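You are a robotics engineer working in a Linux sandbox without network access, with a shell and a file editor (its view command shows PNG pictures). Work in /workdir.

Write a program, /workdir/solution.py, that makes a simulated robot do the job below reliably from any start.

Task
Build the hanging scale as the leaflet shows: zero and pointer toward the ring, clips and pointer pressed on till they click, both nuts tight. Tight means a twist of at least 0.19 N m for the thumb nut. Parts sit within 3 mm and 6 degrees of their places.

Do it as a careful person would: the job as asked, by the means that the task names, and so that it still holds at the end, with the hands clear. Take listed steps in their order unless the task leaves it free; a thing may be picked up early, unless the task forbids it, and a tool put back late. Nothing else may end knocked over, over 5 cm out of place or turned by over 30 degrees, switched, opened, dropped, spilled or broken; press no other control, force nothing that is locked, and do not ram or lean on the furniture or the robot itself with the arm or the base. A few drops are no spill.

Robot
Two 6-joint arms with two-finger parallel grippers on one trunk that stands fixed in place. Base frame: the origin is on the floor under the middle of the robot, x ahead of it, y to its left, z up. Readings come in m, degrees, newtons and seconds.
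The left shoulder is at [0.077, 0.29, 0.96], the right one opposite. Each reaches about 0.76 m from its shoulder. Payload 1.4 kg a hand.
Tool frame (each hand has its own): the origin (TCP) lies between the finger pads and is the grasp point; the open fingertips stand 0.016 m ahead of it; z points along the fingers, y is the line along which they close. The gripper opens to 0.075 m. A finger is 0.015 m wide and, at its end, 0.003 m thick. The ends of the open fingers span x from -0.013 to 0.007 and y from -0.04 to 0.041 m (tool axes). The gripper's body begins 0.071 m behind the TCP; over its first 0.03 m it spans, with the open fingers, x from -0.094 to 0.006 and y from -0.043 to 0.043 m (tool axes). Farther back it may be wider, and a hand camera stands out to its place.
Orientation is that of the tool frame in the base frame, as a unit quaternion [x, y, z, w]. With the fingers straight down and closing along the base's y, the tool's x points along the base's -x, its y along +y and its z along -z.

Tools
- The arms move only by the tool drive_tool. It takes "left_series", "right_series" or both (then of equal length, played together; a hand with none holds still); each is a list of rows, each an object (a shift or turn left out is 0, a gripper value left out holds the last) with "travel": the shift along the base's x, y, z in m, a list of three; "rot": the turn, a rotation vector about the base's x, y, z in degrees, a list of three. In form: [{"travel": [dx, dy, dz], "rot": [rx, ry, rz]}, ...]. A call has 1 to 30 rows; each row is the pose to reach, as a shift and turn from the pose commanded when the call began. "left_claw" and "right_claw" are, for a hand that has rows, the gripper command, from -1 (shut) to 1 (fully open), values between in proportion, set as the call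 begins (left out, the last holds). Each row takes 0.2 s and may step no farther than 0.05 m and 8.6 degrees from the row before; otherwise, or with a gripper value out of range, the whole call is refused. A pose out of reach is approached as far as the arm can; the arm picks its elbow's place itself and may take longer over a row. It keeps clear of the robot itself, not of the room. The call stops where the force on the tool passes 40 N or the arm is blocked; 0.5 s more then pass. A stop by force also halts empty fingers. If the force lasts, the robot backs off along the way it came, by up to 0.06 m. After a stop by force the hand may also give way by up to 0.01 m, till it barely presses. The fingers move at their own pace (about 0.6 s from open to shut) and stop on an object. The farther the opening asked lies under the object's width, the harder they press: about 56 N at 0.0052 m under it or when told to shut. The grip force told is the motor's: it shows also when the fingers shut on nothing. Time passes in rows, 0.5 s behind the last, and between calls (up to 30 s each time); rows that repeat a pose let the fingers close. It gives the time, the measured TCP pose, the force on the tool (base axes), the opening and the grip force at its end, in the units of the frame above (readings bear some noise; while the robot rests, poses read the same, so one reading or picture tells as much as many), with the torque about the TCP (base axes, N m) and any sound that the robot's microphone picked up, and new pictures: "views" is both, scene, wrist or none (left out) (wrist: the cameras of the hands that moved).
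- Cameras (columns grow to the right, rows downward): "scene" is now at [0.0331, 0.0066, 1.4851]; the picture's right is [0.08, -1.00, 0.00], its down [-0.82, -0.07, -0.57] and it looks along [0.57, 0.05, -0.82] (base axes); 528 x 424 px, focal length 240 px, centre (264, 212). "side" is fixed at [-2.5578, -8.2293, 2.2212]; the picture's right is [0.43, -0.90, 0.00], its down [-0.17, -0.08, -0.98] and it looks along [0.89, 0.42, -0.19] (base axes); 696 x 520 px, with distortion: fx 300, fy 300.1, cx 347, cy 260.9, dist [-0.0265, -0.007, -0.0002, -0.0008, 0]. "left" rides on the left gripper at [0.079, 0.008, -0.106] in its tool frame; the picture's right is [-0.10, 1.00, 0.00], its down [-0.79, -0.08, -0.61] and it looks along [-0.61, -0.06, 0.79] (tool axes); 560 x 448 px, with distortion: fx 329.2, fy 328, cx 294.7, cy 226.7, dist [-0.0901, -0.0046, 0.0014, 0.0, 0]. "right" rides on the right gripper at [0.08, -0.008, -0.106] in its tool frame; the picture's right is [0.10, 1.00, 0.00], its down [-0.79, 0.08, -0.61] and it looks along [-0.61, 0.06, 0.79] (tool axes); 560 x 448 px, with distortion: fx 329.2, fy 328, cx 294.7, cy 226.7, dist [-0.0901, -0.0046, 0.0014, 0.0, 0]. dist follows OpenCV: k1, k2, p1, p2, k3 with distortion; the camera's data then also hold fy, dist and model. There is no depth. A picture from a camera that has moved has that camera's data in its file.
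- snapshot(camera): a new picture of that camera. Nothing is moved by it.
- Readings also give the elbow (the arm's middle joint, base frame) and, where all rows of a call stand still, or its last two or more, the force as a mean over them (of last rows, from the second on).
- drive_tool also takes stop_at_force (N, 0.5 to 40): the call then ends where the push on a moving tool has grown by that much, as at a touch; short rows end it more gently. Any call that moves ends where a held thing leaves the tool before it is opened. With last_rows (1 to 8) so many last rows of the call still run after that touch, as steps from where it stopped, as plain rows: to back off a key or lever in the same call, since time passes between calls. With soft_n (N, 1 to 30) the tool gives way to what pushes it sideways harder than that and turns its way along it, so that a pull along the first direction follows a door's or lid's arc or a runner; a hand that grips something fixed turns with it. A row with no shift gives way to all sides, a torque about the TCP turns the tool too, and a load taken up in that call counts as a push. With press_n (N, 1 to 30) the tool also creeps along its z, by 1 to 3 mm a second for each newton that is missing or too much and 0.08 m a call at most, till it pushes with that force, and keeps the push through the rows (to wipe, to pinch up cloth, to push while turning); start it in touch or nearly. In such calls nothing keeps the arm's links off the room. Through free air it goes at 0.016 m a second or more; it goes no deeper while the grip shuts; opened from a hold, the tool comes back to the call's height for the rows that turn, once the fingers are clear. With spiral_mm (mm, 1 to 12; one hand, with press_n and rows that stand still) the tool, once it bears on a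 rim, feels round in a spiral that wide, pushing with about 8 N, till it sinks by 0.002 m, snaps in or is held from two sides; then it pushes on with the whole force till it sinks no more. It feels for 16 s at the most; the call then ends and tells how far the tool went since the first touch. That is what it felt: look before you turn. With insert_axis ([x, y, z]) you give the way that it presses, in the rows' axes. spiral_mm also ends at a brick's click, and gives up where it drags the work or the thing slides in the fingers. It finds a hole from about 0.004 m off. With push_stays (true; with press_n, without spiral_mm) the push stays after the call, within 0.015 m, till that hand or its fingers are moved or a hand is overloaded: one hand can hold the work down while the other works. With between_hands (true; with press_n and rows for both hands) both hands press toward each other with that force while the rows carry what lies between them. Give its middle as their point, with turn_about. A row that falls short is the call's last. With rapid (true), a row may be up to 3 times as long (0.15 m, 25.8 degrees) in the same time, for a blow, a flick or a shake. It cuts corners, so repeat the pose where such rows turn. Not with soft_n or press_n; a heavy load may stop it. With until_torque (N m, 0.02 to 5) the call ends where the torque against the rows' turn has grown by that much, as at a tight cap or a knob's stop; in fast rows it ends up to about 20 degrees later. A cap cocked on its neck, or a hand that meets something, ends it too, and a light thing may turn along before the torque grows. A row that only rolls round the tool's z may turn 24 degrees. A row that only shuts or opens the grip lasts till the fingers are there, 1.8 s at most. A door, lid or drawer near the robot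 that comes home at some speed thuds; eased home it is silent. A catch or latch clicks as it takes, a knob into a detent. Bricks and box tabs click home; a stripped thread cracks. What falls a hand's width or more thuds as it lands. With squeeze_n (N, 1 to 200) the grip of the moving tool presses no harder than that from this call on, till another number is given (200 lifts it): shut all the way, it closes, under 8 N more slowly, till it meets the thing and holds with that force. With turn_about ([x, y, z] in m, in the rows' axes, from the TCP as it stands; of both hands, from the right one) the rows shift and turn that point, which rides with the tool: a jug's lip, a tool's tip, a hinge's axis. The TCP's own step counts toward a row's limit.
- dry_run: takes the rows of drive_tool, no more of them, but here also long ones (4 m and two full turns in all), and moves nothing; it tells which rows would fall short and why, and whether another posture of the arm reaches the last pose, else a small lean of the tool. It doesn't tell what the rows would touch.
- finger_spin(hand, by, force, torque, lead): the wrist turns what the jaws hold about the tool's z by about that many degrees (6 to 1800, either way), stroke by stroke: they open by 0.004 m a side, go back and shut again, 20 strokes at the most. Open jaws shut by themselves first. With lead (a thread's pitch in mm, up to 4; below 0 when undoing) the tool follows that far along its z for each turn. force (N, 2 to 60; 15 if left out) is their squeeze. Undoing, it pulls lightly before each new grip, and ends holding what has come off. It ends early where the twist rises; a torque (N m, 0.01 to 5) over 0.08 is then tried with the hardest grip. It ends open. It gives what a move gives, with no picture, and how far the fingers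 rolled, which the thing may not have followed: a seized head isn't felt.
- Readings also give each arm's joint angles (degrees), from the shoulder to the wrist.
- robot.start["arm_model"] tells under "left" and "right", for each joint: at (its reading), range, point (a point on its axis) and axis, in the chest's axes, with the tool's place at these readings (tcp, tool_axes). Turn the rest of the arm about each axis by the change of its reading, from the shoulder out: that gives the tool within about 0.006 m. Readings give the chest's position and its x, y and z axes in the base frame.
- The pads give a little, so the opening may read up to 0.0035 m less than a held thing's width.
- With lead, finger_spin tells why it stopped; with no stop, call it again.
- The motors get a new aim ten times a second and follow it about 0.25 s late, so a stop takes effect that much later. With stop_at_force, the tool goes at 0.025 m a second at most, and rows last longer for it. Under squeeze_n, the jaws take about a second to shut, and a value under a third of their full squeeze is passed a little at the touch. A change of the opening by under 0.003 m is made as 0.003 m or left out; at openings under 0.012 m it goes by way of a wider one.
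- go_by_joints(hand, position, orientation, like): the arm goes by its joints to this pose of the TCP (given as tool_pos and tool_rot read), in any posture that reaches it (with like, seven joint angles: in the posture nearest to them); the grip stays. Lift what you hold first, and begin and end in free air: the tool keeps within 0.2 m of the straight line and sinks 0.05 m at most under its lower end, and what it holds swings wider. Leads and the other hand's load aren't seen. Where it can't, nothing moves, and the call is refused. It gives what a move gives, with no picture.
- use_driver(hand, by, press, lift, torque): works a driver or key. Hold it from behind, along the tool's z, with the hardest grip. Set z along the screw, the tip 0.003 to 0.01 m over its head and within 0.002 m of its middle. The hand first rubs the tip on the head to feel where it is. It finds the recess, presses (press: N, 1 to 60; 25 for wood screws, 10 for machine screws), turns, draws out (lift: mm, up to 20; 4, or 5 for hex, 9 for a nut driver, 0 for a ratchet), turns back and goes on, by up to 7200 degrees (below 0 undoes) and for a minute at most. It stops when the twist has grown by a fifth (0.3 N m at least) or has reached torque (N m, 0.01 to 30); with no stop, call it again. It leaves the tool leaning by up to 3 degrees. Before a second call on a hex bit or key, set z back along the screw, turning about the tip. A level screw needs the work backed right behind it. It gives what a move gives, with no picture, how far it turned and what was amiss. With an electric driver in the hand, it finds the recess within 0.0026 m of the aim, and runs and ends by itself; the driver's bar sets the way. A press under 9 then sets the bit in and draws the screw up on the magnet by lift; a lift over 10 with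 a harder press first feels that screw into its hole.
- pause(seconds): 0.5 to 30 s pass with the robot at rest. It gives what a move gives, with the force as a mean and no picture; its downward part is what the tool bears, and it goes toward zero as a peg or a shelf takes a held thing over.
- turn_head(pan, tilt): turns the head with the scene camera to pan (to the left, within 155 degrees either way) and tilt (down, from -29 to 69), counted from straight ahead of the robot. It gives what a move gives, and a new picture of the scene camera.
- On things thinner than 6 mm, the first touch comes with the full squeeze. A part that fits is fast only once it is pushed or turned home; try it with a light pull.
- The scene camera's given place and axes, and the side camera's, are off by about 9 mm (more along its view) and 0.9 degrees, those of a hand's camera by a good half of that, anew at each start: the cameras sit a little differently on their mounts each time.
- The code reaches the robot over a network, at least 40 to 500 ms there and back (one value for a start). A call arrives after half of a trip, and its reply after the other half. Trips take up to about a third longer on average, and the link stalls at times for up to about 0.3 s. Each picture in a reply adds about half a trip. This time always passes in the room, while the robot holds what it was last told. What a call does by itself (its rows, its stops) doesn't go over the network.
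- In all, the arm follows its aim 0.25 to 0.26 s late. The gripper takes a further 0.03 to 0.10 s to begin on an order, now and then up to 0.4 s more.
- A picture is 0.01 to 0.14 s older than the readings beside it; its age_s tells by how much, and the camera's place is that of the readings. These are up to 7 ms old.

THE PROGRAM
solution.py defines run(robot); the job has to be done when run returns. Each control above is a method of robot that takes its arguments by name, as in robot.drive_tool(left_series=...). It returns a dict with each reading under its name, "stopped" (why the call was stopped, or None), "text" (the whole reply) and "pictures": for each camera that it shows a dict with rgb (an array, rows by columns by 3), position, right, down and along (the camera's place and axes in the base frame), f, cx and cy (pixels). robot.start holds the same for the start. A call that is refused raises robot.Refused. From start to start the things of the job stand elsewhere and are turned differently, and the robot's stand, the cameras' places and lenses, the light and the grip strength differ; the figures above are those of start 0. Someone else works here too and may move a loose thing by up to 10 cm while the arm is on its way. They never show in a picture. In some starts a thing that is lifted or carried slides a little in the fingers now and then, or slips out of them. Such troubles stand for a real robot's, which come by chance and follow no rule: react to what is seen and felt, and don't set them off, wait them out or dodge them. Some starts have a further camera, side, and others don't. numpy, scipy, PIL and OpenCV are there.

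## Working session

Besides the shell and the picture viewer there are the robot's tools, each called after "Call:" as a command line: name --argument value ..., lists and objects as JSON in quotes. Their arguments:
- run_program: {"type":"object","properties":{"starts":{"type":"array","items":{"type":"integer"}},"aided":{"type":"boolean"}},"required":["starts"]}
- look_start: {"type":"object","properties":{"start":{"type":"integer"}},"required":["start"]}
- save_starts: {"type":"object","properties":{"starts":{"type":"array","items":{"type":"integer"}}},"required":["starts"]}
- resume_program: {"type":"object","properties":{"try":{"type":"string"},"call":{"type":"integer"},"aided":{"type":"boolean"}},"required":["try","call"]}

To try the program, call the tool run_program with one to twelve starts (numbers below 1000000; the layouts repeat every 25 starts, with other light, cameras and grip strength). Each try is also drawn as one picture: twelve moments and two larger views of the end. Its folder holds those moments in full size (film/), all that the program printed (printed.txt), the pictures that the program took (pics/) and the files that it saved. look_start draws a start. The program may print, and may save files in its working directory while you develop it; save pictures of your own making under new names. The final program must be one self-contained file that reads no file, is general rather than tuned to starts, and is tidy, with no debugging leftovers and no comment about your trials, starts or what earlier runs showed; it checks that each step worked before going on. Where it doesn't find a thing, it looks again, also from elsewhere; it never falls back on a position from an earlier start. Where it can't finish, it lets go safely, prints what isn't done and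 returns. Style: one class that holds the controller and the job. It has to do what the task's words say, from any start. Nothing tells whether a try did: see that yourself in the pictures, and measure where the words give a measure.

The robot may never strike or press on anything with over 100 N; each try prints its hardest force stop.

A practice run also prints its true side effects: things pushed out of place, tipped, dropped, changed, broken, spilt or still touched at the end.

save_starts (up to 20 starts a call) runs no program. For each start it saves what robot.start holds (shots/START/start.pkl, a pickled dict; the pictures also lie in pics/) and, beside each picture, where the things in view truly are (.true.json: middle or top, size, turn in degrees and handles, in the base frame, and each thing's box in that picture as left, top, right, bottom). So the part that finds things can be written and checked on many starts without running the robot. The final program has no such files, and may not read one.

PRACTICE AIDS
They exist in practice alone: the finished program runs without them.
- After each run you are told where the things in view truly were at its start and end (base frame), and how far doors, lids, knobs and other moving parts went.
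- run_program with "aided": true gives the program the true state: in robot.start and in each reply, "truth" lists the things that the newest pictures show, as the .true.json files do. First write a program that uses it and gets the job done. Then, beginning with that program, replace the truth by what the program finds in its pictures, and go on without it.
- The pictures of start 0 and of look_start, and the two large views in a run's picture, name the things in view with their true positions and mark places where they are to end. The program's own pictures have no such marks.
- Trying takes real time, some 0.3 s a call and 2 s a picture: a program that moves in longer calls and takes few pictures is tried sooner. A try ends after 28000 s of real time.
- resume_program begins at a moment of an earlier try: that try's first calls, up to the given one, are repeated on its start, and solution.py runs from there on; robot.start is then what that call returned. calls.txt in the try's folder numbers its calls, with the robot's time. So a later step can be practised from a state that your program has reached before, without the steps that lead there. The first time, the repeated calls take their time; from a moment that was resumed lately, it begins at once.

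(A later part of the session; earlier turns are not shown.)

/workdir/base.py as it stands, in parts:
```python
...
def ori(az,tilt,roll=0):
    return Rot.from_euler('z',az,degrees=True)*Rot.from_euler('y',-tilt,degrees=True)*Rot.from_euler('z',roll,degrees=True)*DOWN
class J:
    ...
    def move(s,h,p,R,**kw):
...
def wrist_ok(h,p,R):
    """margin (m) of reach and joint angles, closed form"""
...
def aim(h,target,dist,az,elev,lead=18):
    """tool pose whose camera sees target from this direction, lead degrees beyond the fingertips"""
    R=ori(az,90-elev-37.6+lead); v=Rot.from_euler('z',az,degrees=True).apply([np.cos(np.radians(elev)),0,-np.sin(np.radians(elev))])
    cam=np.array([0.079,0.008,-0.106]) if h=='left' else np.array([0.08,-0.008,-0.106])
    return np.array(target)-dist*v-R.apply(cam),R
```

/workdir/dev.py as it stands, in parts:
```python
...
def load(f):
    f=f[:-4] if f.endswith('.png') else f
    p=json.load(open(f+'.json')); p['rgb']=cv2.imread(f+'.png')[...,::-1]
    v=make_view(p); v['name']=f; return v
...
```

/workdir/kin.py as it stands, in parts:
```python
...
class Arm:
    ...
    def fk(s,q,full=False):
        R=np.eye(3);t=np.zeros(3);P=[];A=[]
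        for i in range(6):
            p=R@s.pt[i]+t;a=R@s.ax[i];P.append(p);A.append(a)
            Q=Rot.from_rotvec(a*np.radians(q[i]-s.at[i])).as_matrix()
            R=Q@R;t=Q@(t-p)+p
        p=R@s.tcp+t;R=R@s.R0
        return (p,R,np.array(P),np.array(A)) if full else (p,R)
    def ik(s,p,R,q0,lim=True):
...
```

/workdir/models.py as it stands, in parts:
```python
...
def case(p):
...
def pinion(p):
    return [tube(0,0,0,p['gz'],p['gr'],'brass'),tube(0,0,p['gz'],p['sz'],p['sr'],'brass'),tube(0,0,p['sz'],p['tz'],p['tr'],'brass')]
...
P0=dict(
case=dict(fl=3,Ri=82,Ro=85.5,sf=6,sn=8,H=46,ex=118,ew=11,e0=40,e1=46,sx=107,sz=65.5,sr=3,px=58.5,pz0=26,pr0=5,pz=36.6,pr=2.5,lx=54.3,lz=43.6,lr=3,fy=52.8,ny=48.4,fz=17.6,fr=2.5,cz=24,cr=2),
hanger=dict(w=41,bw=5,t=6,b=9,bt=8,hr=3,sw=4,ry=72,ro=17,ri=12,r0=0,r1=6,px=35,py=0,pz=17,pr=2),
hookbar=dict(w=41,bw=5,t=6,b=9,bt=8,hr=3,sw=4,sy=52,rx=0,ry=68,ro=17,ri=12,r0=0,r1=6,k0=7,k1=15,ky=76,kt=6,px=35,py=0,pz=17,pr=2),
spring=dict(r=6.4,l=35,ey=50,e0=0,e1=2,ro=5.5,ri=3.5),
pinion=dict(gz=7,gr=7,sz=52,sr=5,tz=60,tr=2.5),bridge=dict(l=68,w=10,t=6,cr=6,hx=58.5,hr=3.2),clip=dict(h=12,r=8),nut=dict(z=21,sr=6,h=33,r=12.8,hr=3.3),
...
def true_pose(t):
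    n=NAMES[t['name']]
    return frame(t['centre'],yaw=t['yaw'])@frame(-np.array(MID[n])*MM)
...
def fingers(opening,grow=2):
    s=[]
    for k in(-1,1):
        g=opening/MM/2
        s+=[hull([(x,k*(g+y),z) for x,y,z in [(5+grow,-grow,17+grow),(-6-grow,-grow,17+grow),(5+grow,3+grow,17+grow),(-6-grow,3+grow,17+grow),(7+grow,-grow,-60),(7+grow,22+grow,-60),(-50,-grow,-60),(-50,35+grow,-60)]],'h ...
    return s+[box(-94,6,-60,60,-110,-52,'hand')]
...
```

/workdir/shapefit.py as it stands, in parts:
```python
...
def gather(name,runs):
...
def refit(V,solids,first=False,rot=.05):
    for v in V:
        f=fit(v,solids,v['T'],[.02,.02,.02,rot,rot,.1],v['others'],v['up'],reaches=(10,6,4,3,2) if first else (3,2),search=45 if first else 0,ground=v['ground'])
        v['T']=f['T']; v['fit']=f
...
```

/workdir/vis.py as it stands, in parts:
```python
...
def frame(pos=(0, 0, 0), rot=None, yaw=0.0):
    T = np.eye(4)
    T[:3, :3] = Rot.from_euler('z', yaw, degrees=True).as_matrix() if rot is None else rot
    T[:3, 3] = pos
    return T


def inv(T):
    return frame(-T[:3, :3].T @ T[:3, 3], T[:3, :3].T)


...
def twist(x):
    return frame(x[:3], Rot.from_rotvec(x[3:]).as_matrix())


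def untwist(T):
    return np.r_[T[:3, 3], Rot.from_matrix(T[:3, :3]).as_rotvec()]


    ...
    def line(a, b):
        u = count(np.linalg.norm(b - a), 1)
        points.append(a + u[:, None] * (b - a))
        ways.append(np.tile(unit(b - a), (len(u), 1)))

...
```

View /workdir/v/a.png

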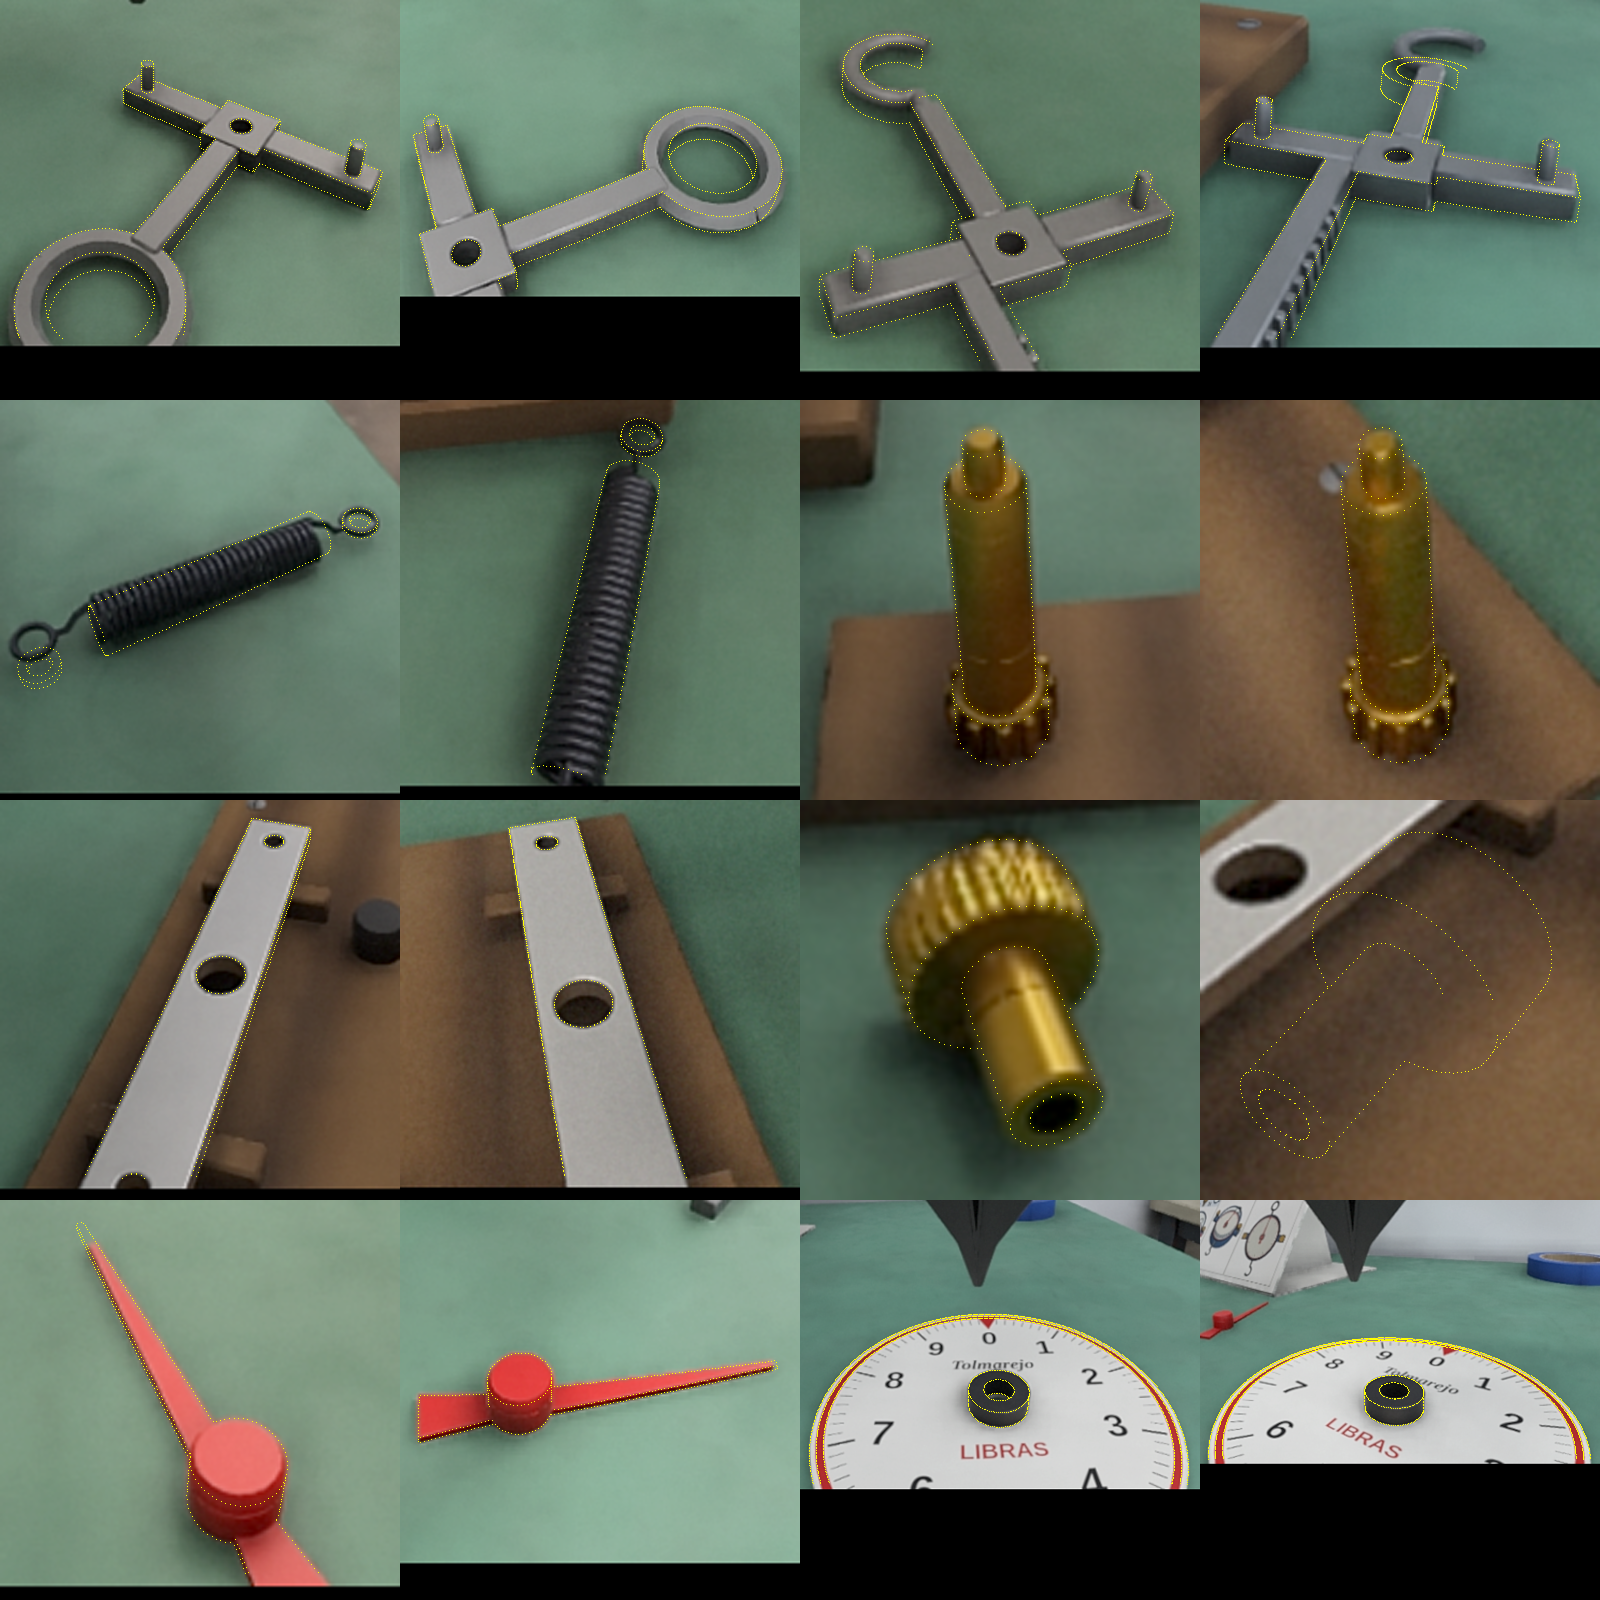

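```bash
cd /workdir
cat base.py > solution.py; cat >> solution.py <<'E'
def run(robot):
    j=J(robot); recs=[]; rng=np.random.default_rng(1)
    t=[t for t in robot.start['truth'] if t['name']=='scale case'][0]; c=np.array(t['centre'])
    for h in('left','right'):
        j.last=robot.drive_tool(**{h+'_series':[{'travel':[0,0,0]}]*3,h+'_claw':-1})
    j.move('right',[0.25,-0.45,0.95],ori(0,0))
    for h,sg in(('left',1),('right',-1)):
        az0=np.degrees(np.arctan2(c[1]-0.3*sg,c[0]-0.06)); n=0
        while n<20:
            p,R=aim(h,c,rng.uniform(.17,.36),az0+rng.uniform(-100,100),rng.uniform(30,85),lead=rng.uniform(0,20))
            R=R*Rot.from_rotvec(rng.uniform(-12,12,3),degrees=True)
            if p[2]<0.85 or not wrist_ok(h,p,R)[0] or p[0]<.25: continue
            n+=1; o=j.move(h,p,R,views='wrist'); recs.append(dict(o,thing=t,hand=h,tag='rand'))
        p,R=aim(h,c,.24,az0,50,lead=8); j.move(h,p,R)
        if h=='left':
          for ax in range(3):
            for s in (0,1,1,1,-1,-1,-1):
                d=np.zeros(3); d[ax]=s*.0015
                o=robot.drive_tool(**{h+'_series':[{'travel':list(d)}]*2},views='wrist'); j.last=o; recs.append(dict(o,thing=t,hand=h,tag=d))
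        j.move(h,[0.25,0.45*sg,0.95],ori(0,0))
    pickle.dump(dict(recs=recs,start={k:v for k,v in robot.start.items() if k!='pictures'}),open('recs.pkl','wb'))
E
```

```text
(no output)
```

Call:
run_program --starts '[16,2,8]' --aided true

```text
start 16: the program ran to its end; ended at 116 s after 68 calls; force stops 0; side effects: none; picture: runs/011_start16/film.png
truly, at the start (base frame, m): ring hanger middle [0.491, -0.382, 0.748], turned -21.0 degrees; hook bar middle [0.672, -0.265, 0.748], turned 120.0 degrees; coil spring middle [0.416, 0.034, 0.746], turned -84.0 degrees; coil spring middle [0.442, -0.15, 0.746], turned -112.0 degrees; brass pinion middle [0.47, 0.145, 0.778], turned -90.0 degrees; bearing bridge middle [0.471, 0.293, 0.76], turned -91.0 degrees; scale dial middle [0.74, -0.453, 0.745], turned -13.0 degrees; glazed cover middle [0.737, 0.299, 0.755], turned 22.0 degrees; scale pointer middle [0.454, -0.578, 0.746], turned -166.0 degrees; push clip middle [0.509, 0.477, 0.746], turned -91.0 degrees; thumb nut middle [0.655, 0.116, 0.753], turned 128.0 degrees; push clip middle [0.434, 0.259, 0.754], turned 30.0 degrees; thumb nut middle [0.533, 0.127, 0.753], turned 105.0 degrees; scale case middle [0.575, -0.05, 0.791], turned -90.0 degrees
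truly, at the end (base frame, m): ring hanger middle [0.491, -0.382, 0.748], turned -21.0 degrees; hook bar middle [0.672, -0.265, 0.748], turned 120.0 degrees; coil spring middle [0.416, 0.034, 0.746], turned -84.0 degrees; coil spring middle [0.442, -0.15, 0.746], turned -112.0 degrees; brass pinion middle [0.47, 0.145, 0.778], turned -90.0 degrees; bearing bridge middle [0.471, 0.293, 0.76], turned -91.0 degrees; scale dial middle [0.74, -0.453, 0.745], turned -13.0 degrees; glazed cover middle [0.737, 0.299, 0.755], turned 22.0 degrees; scale pointer middle [0.454, -0.578, 0.746], turned -166.0 degrees; thumb nut middle [0.655, 0.116, 0.753], turned 128.0 degrees; thumb nut middle [0.533, 0.127, 0.753], turned 105.0 degrees

start 2: the program ran to its end; ended at 136 s after 68 calls; force stops 0; side effects: none; picture: runs/011_start2/film.png
truly, at the start (base frame, m): ring hanger middle [0.387, -0.351, 0.748], turned -4.0 degrees; hook bar middle [0.671, -0.201, 0.748], turned -80.0 degrees; coil spring middle [0.406, -0.081, 0.746], turned 37.0 degrees; coil spring middle [0.474, -0.272, 0.746], turned -163.0 degrees; brass pinion middle [0.47, 0.195, 0.778], turned -90.0 degrees; bearing bridge middle [0.47, 0.342, 0.76], turned -90.0 degrees; scale dial middle [0.639, -0.415, 0.745], turned -124.0 degrees; glazed cover middle [0.71, 0.354, 0.755], turned 166.0 degrees; scale pointer middle [0.41, -0.498, 0.746], turned 92.0 degrees; push clip middle [0.407, 0.472, 0.746], turned -163.0 degrees; thumb nut middle [0.428, 0.377, 0.761], turned -40.0 degrees; push clip middle [0.446, 0.464, 0.746], turned 74.0 degrees; thumb nut middle [0.403, 0.056, 0.753], turned 164.0 degrees; scale case middle [0.575, 0.0, 0.791], turned -90.0 degrees
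truly, at the end (base frame, m): ring hanger middle [0.387, -0.351, 0.748], turned -4.0 degrees; hook bar middle [0.671, -0.201, 0.748], turned -80.0 degrees; coil spring middle [0.406, -0.081, 0.746], turned 37.0 degrees; coil spring middle [0.474, -0.272, 0.746], turned -163.0 degrees; brass pinion middle [0.47, 0.195, 0.778], turned -90.0 degrees; bearing bridge middle [0.47, 0.342, 0.76], turned -90.0 degrees; scale dial middle [0.639, -0.415, 0.745], turned -124.0 degrees; glazed cover middle [0.71, 0.354, 0.755], turned 166.0 degrees; scale pointer middle [0.41, -0.498, 0.746], turned 92.0 degrees; thumb nut middle [0.428, 0.377, 0.761], turned -40.0 degrees; thumb nut middle [0.403, 0.056, 0.753], turned 164.0 degrees

start 8: the program ran to its end; ended at 110 s after 68 calls; force stops 0; side effects: none; picture: runs/011_start8/film.png
truly, at the start (base frame, m): ring hanger middle [0.47, -0.483, 0.748], turned -102.0 degrees; hook bar middle [0.637, -0.154, 0.748], turned -95.0 degrees; coil spring middle [0.464, -0.037, 0.746], turned 0.0 degrees; coil spring middle [0.47, -0.165, 0.746], turned -128.0 degrees; brass pinion middle [0.47, 0.245, 0.778], turned -90.0 degrees; bearing bridge middle [0.47, 0.392, 0.76], turned -90.0 degrees; scale dial middle [0.703, -0.355, 0.745], turned 143.0 degrees; glazed cover middle [0.745, 0.417, 0.755], turned -63.0 degrees; scale pointer middle [0.44, -0.353, 0.746], turned 125.0 degrees; push clip middle [0.47, 0.524, 0.746], turned -151.0 degrees; thumb nut middle [0.423, 0.216, 0.761], turned -106.0 degrees; push clip middle [0.422, 0.273, 0.754], turned -132.0 degrees; thumb nut middle [0.418, 0.412, 0.761], turned 151.0 degrees; scale case middle [0.575, 0.05, 0.791], turned -90.0 degrees
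truly, at the end (base frame, m): ring hanger middle [0.47, -0.483, 0.748], turned -102.0 degrees; hook bar middle [0.637, -0.154, 0.748], turned -95.0 degrees; coil spring middle [0.464, -0.037, 0.746], turned 0.0 degrees; coil spring middle [0.47, -0.165, 0.746], turned -128.0 degrees; brass pinion middle [0.47, 0.245, 0.778], turned -90.0 degrees; bearing bridge middle [0.47, 0.392, 0.76], turned -90.0 degrees; scale dial middle [0.703, -0.355, 0.745], turned 143.0 degrees; glazed cover middle [0.745, 0.417, 0.755], turned -63.0 degrees; scale pointer middle [0.44, -0.353, 0.746], turned 125.0 degrees; thumb nut middle [0.423, 0.216, 0.761], turned -106.0 degrees; thumb nut middle [0.418, 0.412, 0.761], turned 151.0 degrees
```

```bash
cd /workdir; cat > calib.py <<'E'
from shapefit import *
from kin import Arm
PP=pickle.load(open('params.pkl','rb')); S=M.case(PP['case'])
out={}
for run in sorted(glob.glob('runs/011_*')):
    run=run[5:]; V=gather('case',[run]); refit(V,S,True); refit(V,S)
    st=pickle.load(open(f'runs/{run}/recs.pkl','rb'))['start']
    out[run]=dict(start=st,V=[dict(T=v['T'],read=v['read'],cov=v['fit']['cov'],share=v['fit']['share'],rec={k:x for k,x in v['rec'].items() if k not in('pictures','truth')}) for v in V])
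pickle.dump(out,open('calib.pkl','wb'))
E
python3 calib.py; python3 - <<'E'
from dev import *
import pickle, models as M
D=pickle.load(open('calib.pkl','rb'))
for run,d in D.items():
  for h in('left','right'):
    E=[]
    for v in d['V']:
        r=v['rec']
        if r['hand']!=h or not isinstance(r['tag'],str) or v['share']<.5: continue
        C=M.true_pose(r['thing'])@inv(v['T']); tool=frame(r[h+'_tool_pos'],Rot.from_quat(r[h+'_tool_rot']).as_matrix())
        true=C@inv(v['read'])@tool; x=untwist(inv(tool)@true)
        E.append(np.r_[(true[:3,3]-tool[:3,3])*1000,np.degrees(tool[:3,:3]@x[3:]),x[:3]*1000,np.degrees(x[3:])])
    E=np.array(E); print(run,h,len(E),'base',E.mean(0)[:6],E.std(0)[:6],'\n      tool',E.mean(0)[6:],E.std(0)[6:])
d=D['011_start16']; p0=None
for v in d['V']:
    r=v['rec']; h=r['hand']
    if isinstance(r['tag'],str): continue
    tool=frame(r[h+'_tool_pos'],Rot.from_quat(r[h+'_tool_rot']).as_matrix()); true=M.true_pose(r['thing'])@inv(v['T'])@inv(v['read'])@tool
    if p0 is None: p0=tool[:3,3].copy(); t0=true[:3,3].copy(); c=np.zeros(3)
    c+=r['tag']; print(c*1000,(tool[:3,3]-p0)*1000,(true[:3,3]-t0)*1000,r[h+'_ft_force'])
E
```

```text
011_start16 left 19 base [-3.68  4.49 -2.52 -1.43  0.82  1.01] [1.53 1.52 1.5  0.3  0.18 0.35] 
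      tool [ 6.23  1.31 -1.01  0.73 -0.14 -1.73] [1.2  1.38 1.46 0.39 0.51 0.2 ]
011_start16 right 20 base [-1.86  6.98  2.05  0.53 -4.19 -0.1 ] [1.01 1.78 1.91 0.57 0.34 0.43] 
      tool [-2.1   6.73 -1.42  1.14 -3.55 -0.4 ] [1.9  2.   2.21 1.57 1.16 0.8 ]
011_start2 left 19 base [-0.71  6.33 -3.2   1.27  3.48 -0.9 ] [2.63 1.73 2.34 0.71 0.15 0.29] 
      tool [3.82 4.15 1.52 0.73 3.15 0.75] [3.47 3.44 2.84 1.64 0.59 1.09]
011_start2 right 19 base [-1.24  7.65  2.4   1.76 -4.92  0.92] [6.33 2.04 3.9  0.5  0.72 0.25] 
      tool [-2.15  4.73 -1.96  0.25 -4.24 -1.18] [5.85 5.59 5.39 2.59 0.94 1.38]
011_start8 left 20 base [ 2.28  3.11 -1.67  0.49  1.69  1.6 ] [0.5  1.85 1.1  0.26 0.27 0.15] 
      tool [-0.18  3.71  1.9  -0.33  1.46 -1.67] [1.24 1.35 1.34 0.69 0.31 0.48]
011_start8 right 19 base [ 7.4  -5.92 -6.75 -2.45  1.44  2.25] [1.72 4.42 2.01 1.13 0.33 0.36] 
      tool [ 1.13 -9.46  6.62 -0.32  2.28 -2.34] [2.69 3.54 2.75 1.42 0.72 1.14]
[0. 0. 0.] [0. 0. 0.] [0. 0. 0.] [0.8, 0.3, 0.3]
[1.5 0.  0. ] [ 0.7  0.6 -0.7] [ 0.15 -0.12 -0.64] [0.1, 1.3, 1.8]
[3. 0. 0.] [ 1.6  1.1 -0.9] [ 0.54 -0.07 -0.82] [0.1, -0.7, 0.9]
[4.5 0.  0. ] [ 1.6  1.1 -1. ] [ 0.51 -0.08 -0.87] [-0.5, -0.2, 0.7]
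[3. 0. 0.] [-0.1  1.4 -4.8] [-2.13  1.56 -6.34] [5.4, -3.2, 0.3]
[1.5 0.  0. ] [-1.9  1.  -5.1] [-3.53  3.24 -5.82] [-1.5, 1.4, -1.2]
[0. 0. 0.] [-2.6  0.5 -5.7] [-4.27  3.19 -6.41] [0.5, -1.0, -1.0]
[0. 0. 0.] [-2.6  0.5 -5.6] [-4.24  3.23 -6.32] [1.9, -0.5, -1.1]
[0.  1.5 0. ] [-3.5  1.2 -4.7] [-5.13  4.35 -5.03] [5.4, -4.8, 0.0]
[0. 3. 0.] [-3.   3.  -4.5] [-4.31  6.49 -5.08] [5.7, -5.3, 0.4]
[0.  4.5 0. ] [-3.6  4.1 -4.2] [-4.3   7.62 -4.98] [10.9, -7.5, -0.4]
[0. 3. 0.] [-2.6  2.7 -2.2] [-3.09  6.61 -1.83] [-3.7, 3.6, -1.1]
[0.  1.5 0. ] [-2.2  1.3 -1.6] [-2.27  6.21 -1.42] [0.9, -1.3, 1.0]
[0. 0. 0.] [-0.8  0.  -1.2] [-0.84  4.58 -1.02] [-7.6, 4.8, -0.1]
[0. 0. 0.] [-0.8 -0.1 -1.2] [-0.85  4.48 -1.07] [-6.1, 5.1, -0.3]
[0.  0.  1.5] [-0.6  0.   0.5] [-0.99  3.22  0.36] [-6.4, 4.4, -1.6]
[0. 0. 3.] [-0.5  0.3  2.3] [-1.23  2.64  2.01] [-4.2, 4.0, -0.5]
[0.  0.  4.5] [-0.7  0.8  3.1] [-1.31  2.73  2.47] [-3.9, 3.7, -0.7]
[0. 0. 3.] [-2.2  0.5  0.4] [-2.93  3.05 -0.27] [3.5, -1.2, 1.0]
[0.  0.  1.5] [-2.7  0.7 -3.7] [-3.65  3.61 -4.64] [7.3, -5.1, 0.4]
[0. 0. 0.] [-2.6  0.3 -4.5] [-3.65  3.68 -4.97] [-1.7, 0.3, -1.6]
```

```bash
cd /workdir; cat > calib2.py <<'E'
from dev import *
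import pickle, models as M
from kin import Arm
from scipy.optimize import least_squares
D=pickle.load(open('calib.pkl','rb'))
def grav(a,q):
    p,R,P,A=a.fk(q,True); W=p-.1665*R[:,2]-.0437*R[:,0]
    pts=[((P[1]+P[2])/2,1.3,2),((P[2]+P[3])/2,.9,3),((P[3]+W)/2,.45,4),(W,.4,5),(W+.07*R[:,2],.5,6)]
    return np.array([sum(np.cross(c-P[i],[0,0,-9.8*m])@A[i] for c,m,n in pts if i<n) for i in range(6)])
for mode in (0,1,2):
 print('mode',mode)
 for run,d in D.items():
  for h in('left','right'):
    a=Arm(d['start']['arm_model'][h],np.array(d['start']['chest position'])); rows=[]; qp=None
    for v in d['V']:
        r=v['rec']
        if r['hand']!=h: continue
        tool=frame(r[h+'_tool_pos'],Rot.from_quat(r[h+'_tool_rot']).as_matrix()); q=np.array(r[h+'_joint angles'])[a.idx]
        q,_=a.ik(tool[:3,3],tool[:3,:3],q,False); dq=np.zeros(6) if qp is None else np.sign(q-qp); qp=q
        if v['share']<.5 or not isinstance(r['tag'],str): continue
        rows.append((q,dq,grav(a,q),inv(tool)@v['read'],M.true_pose(r['thing']),v['T']))
    def res(x):
        o=[]
        for q,dq,g,X,Tc,T in rows:
            p,R=a.fk(q+x[:6]+(mode>0)*x[12:18]*g+(mode>1)*x[18:24]*dq); C=frame(p,R)@X@twist(x[6:12]*np.r_[[1e-3]*3,[.01745]*3])
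            e=untwist(inv(T)@inv(C)@Tc@twist(x[24:30]*np.r_[[1e-3]*3,[.01745]*3])); o+=list(e*np.r_[[1e3]*3,[57.3*3]*3])
        return np.r_[o,x[:6]/10,x[6:12]/5,x[12:24]/2,x[24:27],x[27:30]*5]
    s=least_squares(res,np.zeros(30)); e=s.fun[:6*len(rows)].reshape(-1,6)
    print(run[9:],h[0],'rms',e.std(0)/[1,1,1,3,3,3],'off',s.x[:6],'mount',s.x[6:12],*(['g',s.x[13:17]] if mode==1 else []),*(['b',s.x[18:24]] if mode>1 else []))
E
python3 calib2.py | sed 's/  */ /g'
```

```text
mode 0
16 l rms [1.18 0.88 0.91 0.16 0.25 0.26] off [-0.58 0.48 -0.01 -0.5 -1.71 0.95] mount [ 0.72 -0.69 -5.81 0.1 0.55 -0.19]
16 r rms [1.08 1.2 1.05 0.13 0.25 0.37] off [ 0.99 -0.78 1.39 -3.53 1.81 1.24] mount [ 0.93 -1.43 -2.36 -0.67 0.61 -0.51]
2 l rms [1.11 0.59 1.11 0.18 0.11 0.18] off [-1.15 0.83 -0.12 2.81 -1.36 -0.06] mount [-0.27 6.72 0.27 -0.31 -0.97 0.75]
2 r rms [1.91 2.32 2.87 0.17 0.16 0.27] off [ 0.92 -0.01 1.17 -5.66 0.03 -1.6 ] mount [-1.36 -0.52 -4.6 -0.2 -0.91 0.28]
8 l rms [0.79 0.51 0.8 0.11 0.07 0.12] off [-0.41 0.44 -0.1 1.06 -0.32 0.39] mount [ 0.21 4.34 1.12 0.27 0.92 -0.59]
8 r rms [0.85 0.91 0.88 0.19 0.1 0.18] off [-0.95 1.34 -1.08 2.85 -0.7 -4.01] mount [-0.71 4.29 6.22 -0.19 -0.77 0.39]
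mode 1
16 l rms [1.16 0.86 0.92 0.16 0.21 0.24] off [-0.6 -0.35 -0.71 -0.39 -1.72 0.95] mount [ 0.55 -2.88 -3.49 -0.11 0.57 -0.17] g [0.03 0.21 0.32 2.38]
16 r rms [1.06 1.12 1.05 0.11 0.19 0.34] off [ 1.05 -2.87 -0.09 -3.67 1.83 1.23] mount [ 0.5 -3.02 -0.05 -0.76 0.59 -0.44] g [ 0.12 0.54 -0.14 2.4 ]
2 l rms [1.07 0.66 0.67 0.14 0.13 0.16] off [-1.18 2.23 -3.19 3.41 -1.38 -0.06] mount [-0.07 5.92 1.46 -0.49 -1. 0.73] g [-0.09 0.42 0.1 1.24]
2 r rms [1.98 2.33 1.62 0.22 0.26 0.21] off [ 0.97 -5.43 7.09 -6.56 0.03 -1.87] mount [-1.6 -3.12 -2.43 -0.08 -1.02 0.61] g [ 0.31 -0.63 0.26 1.67]
8 l rms [0.72 0.57 0.64 0.1 0.07 0.11] off [-0.39 1.21 -2.35 1.3 -0.3 0.34] mount [ 0.26 4.02 1.61 0.16 0.95 -0.65] g [-0.05 0.37 -0.07 0.64]
8 r rms [0.83 0.89 0.54 0.18 0.12 0.18] off [-0.87 2.77 -2.32 3.15 -0.58 -4.02] mount [-0.87 3.85 6.68 -0.35 -0.79 0.45] g [-0.09 0.08 0.34 0.62]
mode 2
16 l rms [0.85 0.61 0.91 0.16 0.15 0.13] off [-0.57 0.19 -1.03 -0.58 -1.72 1.01] mount [ 0.76 -2. -4.33 -0.14 0.53 -0.22] b [-0.11 -0.04 -0.09 0.01 -0.23 -0.21]
16 r rms [0.87 0.88 0.95 0.14 0.11 0.15] off [ 1.06 -2.73 1.43 -3.7 1.84 1.31] mount [ 0.68 -3.4 -0.31 -0.48 0.61 -0.55] b [-0.06 -0.03 -0.11 -0.11 -0.21 -0.33]
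2 l rms [0.98 0.58 0.44 0.14 0.16 0.12] off [-1.23 2.15 -2. 3.57 -1.42 0.1 ] mount [-0.01 5.78 1.35 -0.66 -1.14 0.88] b [-0.04 -0.06 0.01 -0.03 -0.12 -0.09]
2 r rms [1.78 2.28 1.58 0.25 0.25 0.17] off [ 0.95 -5.57 7.27 -6.8 -0.01 -1.87] mount [-1.57 -2.78 -2.35 -0.06 -1.01 0.54] b [ 0.02 -0.03 -0.03 0.03 -0.13 -0.2 ]
8 l rms [0.65 0.49 0.47 0.09 0.08 0.09] off [-0.4 0.95 -1.87 1.34 -0.28 0.4 ] mount [ 0.3 3.74 2.15 0.09 0.92 -0.61] b [ 0.03 -0.05 -0.03 -0.03 -0.04 -0.02]
8 r rms [0.78 0.81 0.55 0.17 0.12 0.16] off [-0.85 2.58 -2.31 3.1 -0.54 -4.01] mount [-0.95 3.53 6.8 -0.27 -0.79 0.5 ] b [ 0.02 -0.02 -0.01 -0.01 -0.05 -0.09]
```

```bash
cd /workdir
cat base.py > solution.py; cat >> solution.py <<'E'
def run(robot):
    j=J(robot); recs=[]; rng=np.random.default_rng(1); h='left'
    j.last=robot.drive_tool(left_series=[{'travel':[0,0,0]}]*3,left_claw=-1)
    j.move('right',[0.25,-0.45,0.95],ori(0,0))
    def go(rows,tag,**kw):
        o=robot.drive_tool(left_series=[{'travel':list(np.array(r[:3])/1000.),'rot':list(r[3:]) if len(r)>3 else [0,0,0]} for r in rows],**kw); j.last=o
        recs.append(dict(o,tag=tag,rows=rows)); return o
    j.move(h,[0.40,0.1,0.86],ori(0,5))
    go([[0,0,0]],'zero'); recs.append(dict(robot.pause(seconds=3),tag='pause',rows=[[0,0,0]]))
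    for ax in range(3):
        for s in (1,1,1,1,1,-1,-1,-1,-1,-1):
            d=np.zeros(3); d[ax]=s; go([d],'step')
    # same approach again and again, with small changes of the aim
    for d in ([0,0,0],[0,0,0],[0,0,0],[.5,0,0],[.5,0,0],[0,.5,0],[0,.5,0],[-1,0,0],[0,-1,0]):
        d=np.array(d,float); go([np.r_[d+[4,4,12],1.5,1.5,1.5],np.r_[d+[4,4,12],1.5,1.5,1.5],np.r_[d+[2,2,8],.7,.7,.7],np.r_[d+[0,0,4],0,0,0],np.r_[d,0,0,0]],'appr')
    # fading wobble
    for d in ([0,0,0],[0,0,0],[.5,0,0],[.5,0,0],[0,.5,0],[0,.5,0],[-1,0,0],[0,-1,0]):
        d=np.array(d,float); go([np.r_[d+a*np.array([4,4,4]),a*np.array([1.,1,1])] for a in (1,1,-.8,-.8,.6,.6,-.4,-.4,.2,.2,0)],'wob')
    for i in range(4): go([[0,0,-2],[0,0,-4]],'down')
    for i in range(4): go([[0,0,2],[0,0,4]],'up')
    pickle.dump(dict(recs=recs,start={k:v for k,v in robot.start.items() if k!='pictures'}),open('recs.pkl','wb'))
E
cat > showstep.py <<'E'
from dev import *
import pickle,sys
from kin import Arm
d=pickle.load(open(sys.argv[1]+'/recs.pkl','rb')); a=Arm(d['start']['arm_model']['left']); c=np.zeros(3); p0=np.array(d['recs'][0]['left_tool_pos']); R0=Rot.from_quat(d['recs'][0]['left_tool_rot'])
for r in d['recs']:
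    c+=np.array(r['rows'][-1][:3]); p=np.array(r['left_tool_pos']); R=Rot.from_quat(r['left_tool_rot'])
    print(r['tag'][:4],*['%.1f'%x for x in c],'|',*['%.1f'%x for x in (p-p0)*1000-c],'|',*['%.1f'%x for x in (R*R0.inv()).as_rotvec(degrees=True)],'| F',*['%.0f'%x for x in r['left_ft_force']],'t%.1f'%r['clock'])
E
```

```text
(no output)
```

Call:
run_program --starts '[2]'

```text
start 2: the program ran to its end; ended at 93 s after 60 calls; force stops 0; side effects: none; picture: runs/012_start2/film.png
truly, at the start (base frame, m): ring hanger middle [0.387, -0.351, 0.748], turned -4.0 degrees; hook bar middle [0.671, -0.201, 0.748], turned -80.0 degrees; coil spring middle [0.406, -0.081, 0.746], turned 37.0 degrees; coil spring middle [0.474, -0.272, 0.746], turned -163.0 degrees; brass pinion middle [0.47, 0.195, 0.778], turned -90.0 degrees; bearing bridge middle [0.47, 0.342, 0.76], turned -90.0 degrees; scale dial middle [0.639, -0.415, 0.745], turned -124.0 degrees; glazed cover middle [0.71, 0.354, 0.755], turned 166.0 degrees; scale pointer middle [0.41, -0.498, 0.746], turned 92.0 degrees; push clip middle [0.407, 0.472, 0.746], turned -163.0 degrees; thumb nut middle [0.428, 0.377, 0.761], turned -40.0 degrees; push clip middle [0.446, 0.464, 0.746], turned 74.0 degrees; thumb nut middle [0.403, 0.056, 0.753], turned 164.0 degrees; scale case middle [0.575, 0.0, 0.791], turned -90.0 degrees
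truly, at the end (base frame, m): ring hanger middle [0.387, -0.351, 0.748], turned -4.0 degrees; hook bar middle [0.671, -0.201, 0.748], turned -80.0 degrees; coil spring middle [0.406, -0.081, 0.746], turned 37.0 degrees; coil spring middle [0.474, -0.272, 0.746], turned -163.0 degrees; brass pinion middle [0.47, 0.195, 0.778], turned -90.0 degrees; bearing bridge middle [0.47, 0.342, 0.76], turned -90.0 degrees; scale dial middle [0.639, -0.415, 0.745], turned -124.0 degrees; glazed cover middle [0.71, 0.354, 0.755], turned 166.0 degrees; scale pointer middle [0.41, -0.498, 0.746], turned 92.0 degrees; push clip middle [0.407, 0.472, 0.746], turned -163.0 degrees; thumb nut middle [0.428, 0.377, 0.761], turned -40.0 degrees; push clip middle [0.446, 0.464, 0.746], turned 74.0 degrees; thumb nut middle [0.403, 0.056, 0.753], turned 164.0 degrees; scale case middle [0.575, 0.0, 0.791], turned -90.0 degrees
```

```bash
cd /workdir; python3 showstep.py $(ls -d runs/* | tail -1)
```

```text
zero 0.0 0.0 0.0 | 0.0 0.0 0.0 | 0.0 0.0 0.0 | F 3 -2 0 t8.5
paus 0.0 0.0 0.0 | -0.5 -0.1 0.1 | -0.0 0.0 0.1 | F 2 -2 0 t12.3
step 1.0 0.0 0.0 | -0.2 -0.4 0.7 | -0.1 -0.1 0.1 | F -4 3 -0 t13.3
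step 2.0 0.0 0.0 | -0.2 -0.3 0.2 | -0.1 -0.1 0.1 | F -6 2 0 t14.3
step 3.0 0.0 0.0 | 0.2 -0.3 0.8 | -0.1 -0.1 0.2 | F -6 4 -1 t15.3
step 4.0 0.0 0.0 | -0.3 -0.1 0.4 | -0.1 -0.1 0.3 | F -7 3 -0 t16.3
step 5.0 0.0 0.0 | 0.2 0.1 1.2 | -0.1 -0.1 0.5 | F -6 3 0 t17.3
step 4.0 0.0 0.0 | 1.0 -0.4 1.2 | -0.1 -0.1 0.3 | F -4 2 -1 t18.3
step 3.0 0.0 0.0 | 0.1 -0.6 0.3 | -0.0 0.0 0.2 | F 3 -2 0 t19.3
step 2.0 0.0 0.0 | 0.0 -0.7 0.0 | 0.1 0.1 0.2 | F 5 -3 -1 t20.4
step 1.0 0.0 0.0 | -0.1 -0.1 0.1 | 0.1 0.2 0.1 | F 6 -2 -0 t21.4
step 0.0 0.0 0.0 | -0.5 0.4 -0.1 | 0.2 0.3 0.1 | F 6 -2 -0 t22.4
step 0.0 1.0 0.0 | -1.3 0.0 -1.1 | 0.2 0.5 0.1 | F 6 -3 0 t23.4
step 0.0 2.0 0.0 | -1.3 0.4 -1.0 | 0.2 0.3 0.2 | F 7 -4 -0 t24.4
step 0.0 3.0 0.0 | -1.4 0.1 -1.0 | 0.2 0.3 0.4 | F 5 -4 -1 t25.4
step 0.0 4.0 0.0 | -0.7 -0.7 -0.1 | 0.1 0.2 0.5 | F 4 -4 0 t26.4
step 0.0 5.0 0.0 | -1.3 -0.2 -0.2 | 0.1 0.2 0.5 | F 8 -4 -0 t27.5
step 0.0 4.0 0.0 | -1.4 0.1 -0.2 | 0.2 0.3 0.4 | F -5 2 -1 t28.5
step 0.0 3.0 0.0 | -1.5 0.4 -0.1 | 0.1 0.2 0.3 | F -2 2 -1 t29.5
step 0.0 2.0 0.0 | 0.0 -0.1 1.2 | -0.0 0.0 0.2 | F -4 4 0 t30.6
step 0.0 1.0 0.0 | 0.0 -0.2 0.9 | -0.0 0.0 0.1 | F -5 4 -1 t31.6
step 0.0 0.0 0.0 | -0.4 0.3 0.4 | 0.0 0.0 0.0 | F -4 3 -1 t32.6
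step 0.0 0.0 1.0 | -0.4 0.3 -0.4 | 0.0 0.0 0.0 | F -4 2 0 t33.6
step 0.0 0.0 2.0 | 0.4 -0.1 0.2 | -0.1 -0.1 -0.0 | F -4 2 -2 t34.6
step 0.0 0.0 3.0 | -0.1 -0.3 -0.3 | 0.0 0.0 0.0 | F -5 4 -2 t35.6
step 0.0 0.0 4.0 | -0.3 -0.1 0.1 | 0.0 -0.0 -0.1 | F -2 1 -2 t36.7
step 0.0 0.0 5.0 | -0.4 -0.2 -0.3 | 0.0 -0.0 -0.1 | F -0 2 -3 t37.7
step 0.0 0.0 4.0 | -0.3 -0.3 0.4 | 0.0 -0.0 -0.1 | F 4 -1 1 t38.7
step 0.0 0.0 3.0 | -1.0 0.0 0.7 | 0.1 0.1 -0.1 | F 1 -0 2 t39.7
step 0.0 0.0 2.0 | -1.0 0.0 1.6 | 0.1 0.1 -0.1 | F 3 -0 0 t40.8
step 0.0 0.0 1.0 | -0.7 0.1 2.4 | 0.1 0.1 0.1 | F 1 -1 1 t41.8
step 0.0 0.0 0.0 | -0.1 0.1 2.6 | 0.0 0.0 0.0 | F -1 1 2 t42.8
appr 0.0 0.0 0.0 | -0.4 0.9 -0.5 | 0.4 0.1 0.7 | F 6 -3 0 t44.6
appr 0.0 0.0 0.0 | -0.5 0.3 -0.1 | 0.5 0.2 0.6 | F 1 -0 -0 t46.5
appr 0.0 0.0 0.0 | -0.4 1.4 -0.7 | 0.4 0.2 0.7 | F 5 -3 -1 t48.3
appr 0.5 0.0 0.0 | -0.3 1.4 -0.4 | 0.5 0.2 0.6 | F 7 -4 0 t50.1
appr 1.0 0.0 0.0 | -0.3 1.0 0.8 | 0.4 0.2 0.5 | F 5 -2 1 t51.9
appr 1.0 0.5 0.0 | -0.9 1.3 1.7 | 0.4 0.3 0.6 | F 2 -1 0 t53.7
appr 1.0 1.0 0.0 | -0.7 1.1 -0.9 | 0.7 -0.0 0.6 | F 6 -3 0 t55.5
appr 0.0 1.0 0.0 | -0.4 0.3 -0.2 | 0.3 0.1 0.7 | F 4 -2 -0 t57.4
appr 0.0 0.0 0.0 | -0.7 1.0 0.0 | 0.4 0.3 0.6 | F 3 -0 0 t59.2
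wob 0.0 0.0 0.0 | 0.6 0.0 0.9 | 0.2 -0.0 0.2 | F -4 2 -1 t62.2
wob 0.0 0.0 0.0 | 0.8 -0.1 1.3 | 0.3 -0.2 0.2 | F 1 -0 1 t65.2
wob 0.5 0.0 0.0 | 1.2 0.2 2.3 | 0.1 -0.1 0.3 | F 3 -2 0 t68.2
wob 1.0 0.0 0.0 | -0.7 1.1 -0.4 | 0.4 0.3 0.2 | F 5 -4 -1 t71.2
wob 1.0 0.5 0.0 | 0.5 0.3 0.7 | 0.2 -0.0 0.2 | F 3 -0 0 t74.2
wob 1.0 1.0 0.0 | 0.5 0.1 1.4 | -0.0 -0.1 0.2 | F -1 1 1 t77.3
wob 0.0 1.0 0.0 | 1.1 0.3 0.2 | 0.1 -0.1 0.5 | F -1 0 1 t80.3
wob 0.0 0.0 0.0 | -0.1 1.3 0.0 | 0.2 -0.0 0.2 | F 3 -2 0 t83.3
down 0.0 0.0 -4.0 | -0.3 1.9 1.9 | 0.2 -0.0 0.2 | F 1 -1 2 t84.5
down 0.0 0.0 -8.0 | -0.4 1.9 1.5 | 0.2 -0.0 0.2 | F 0 -0 2 t85.8
down 0.0 0.0 -12.0 | 0.4 0.7 2.4 | 0.2 -0.0 0.1 | F -0 0 2 t87.0
down 0.0 0.0 -16.0 | 0.3 0.7 2.2 | 0.2 -0.1 0.1 | F -0 -0 1 t88.2
up 0.0 0.0 -12.0 | 1.2 -0.2 0.6 | 0.1 -0.1 0.1 | F 4 -1 -1 t89.4
up 0.0 0.0 -8.0 | 0.4 0.5 -1.9 | 0.2 -0.0 0.1 | F -0 0 -2 t90.6
up 0.0 0.0 -4.0 | -0.3 0.8 -1.3 | 0.2 0.1 0.1 | F -1 -1 -2 t91.8
up 0.0 0.0 0.0 | 0.0 -0.1 -0.6 | 0.2 0.1 0.1 | F -0 0 -3 t93.1
```

```bash
cd /workdir
python3 - <<'E'
import cv2,numpy as np
def g(f,x0,y0,x1,y1,s,gam=2.0):
    im=cv2.imread(f)[::-1,::-1][y0:y1,x0:x1]; im=(255*(im/255.)**(1/gam)).astype(np.uint8); im=cv2.resize(im,None,fx=s,fy=s,interpolation=cv2.INTER_CUBIC)
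    for x in range(-(-x0//20)*20,x1,20): cv2.putText(im,str(x),((x-x0)*s,10),0,.35,(0,0,255)); cv2.line(im,((x-x0)*s,12),((x-x0)*s,18),(0,0,255))
    for y in range(-(-y0//20)*20,y1,20): cv2.putText(im,str(y),(8,(y-y0)*s+4),0,.35,(0,0,255)); cv2.line(im,(0,(y-y0)*s),(6,(y-y0)*s),(0,0,255))
    return im
a=g('runs/006_start18/pics/026_right.png',30,40,530,290,3)
b=g('runs/008_start18/pics/004_right.png',135,250,385,440,3); c=g('runs/008_start18/pics/009_right.png',150,250,400,440,3)
cv2.imwrite('v/a.png',np.vstack([a,np.hstack([b,c])]))
E
```

```text
(no output)
```

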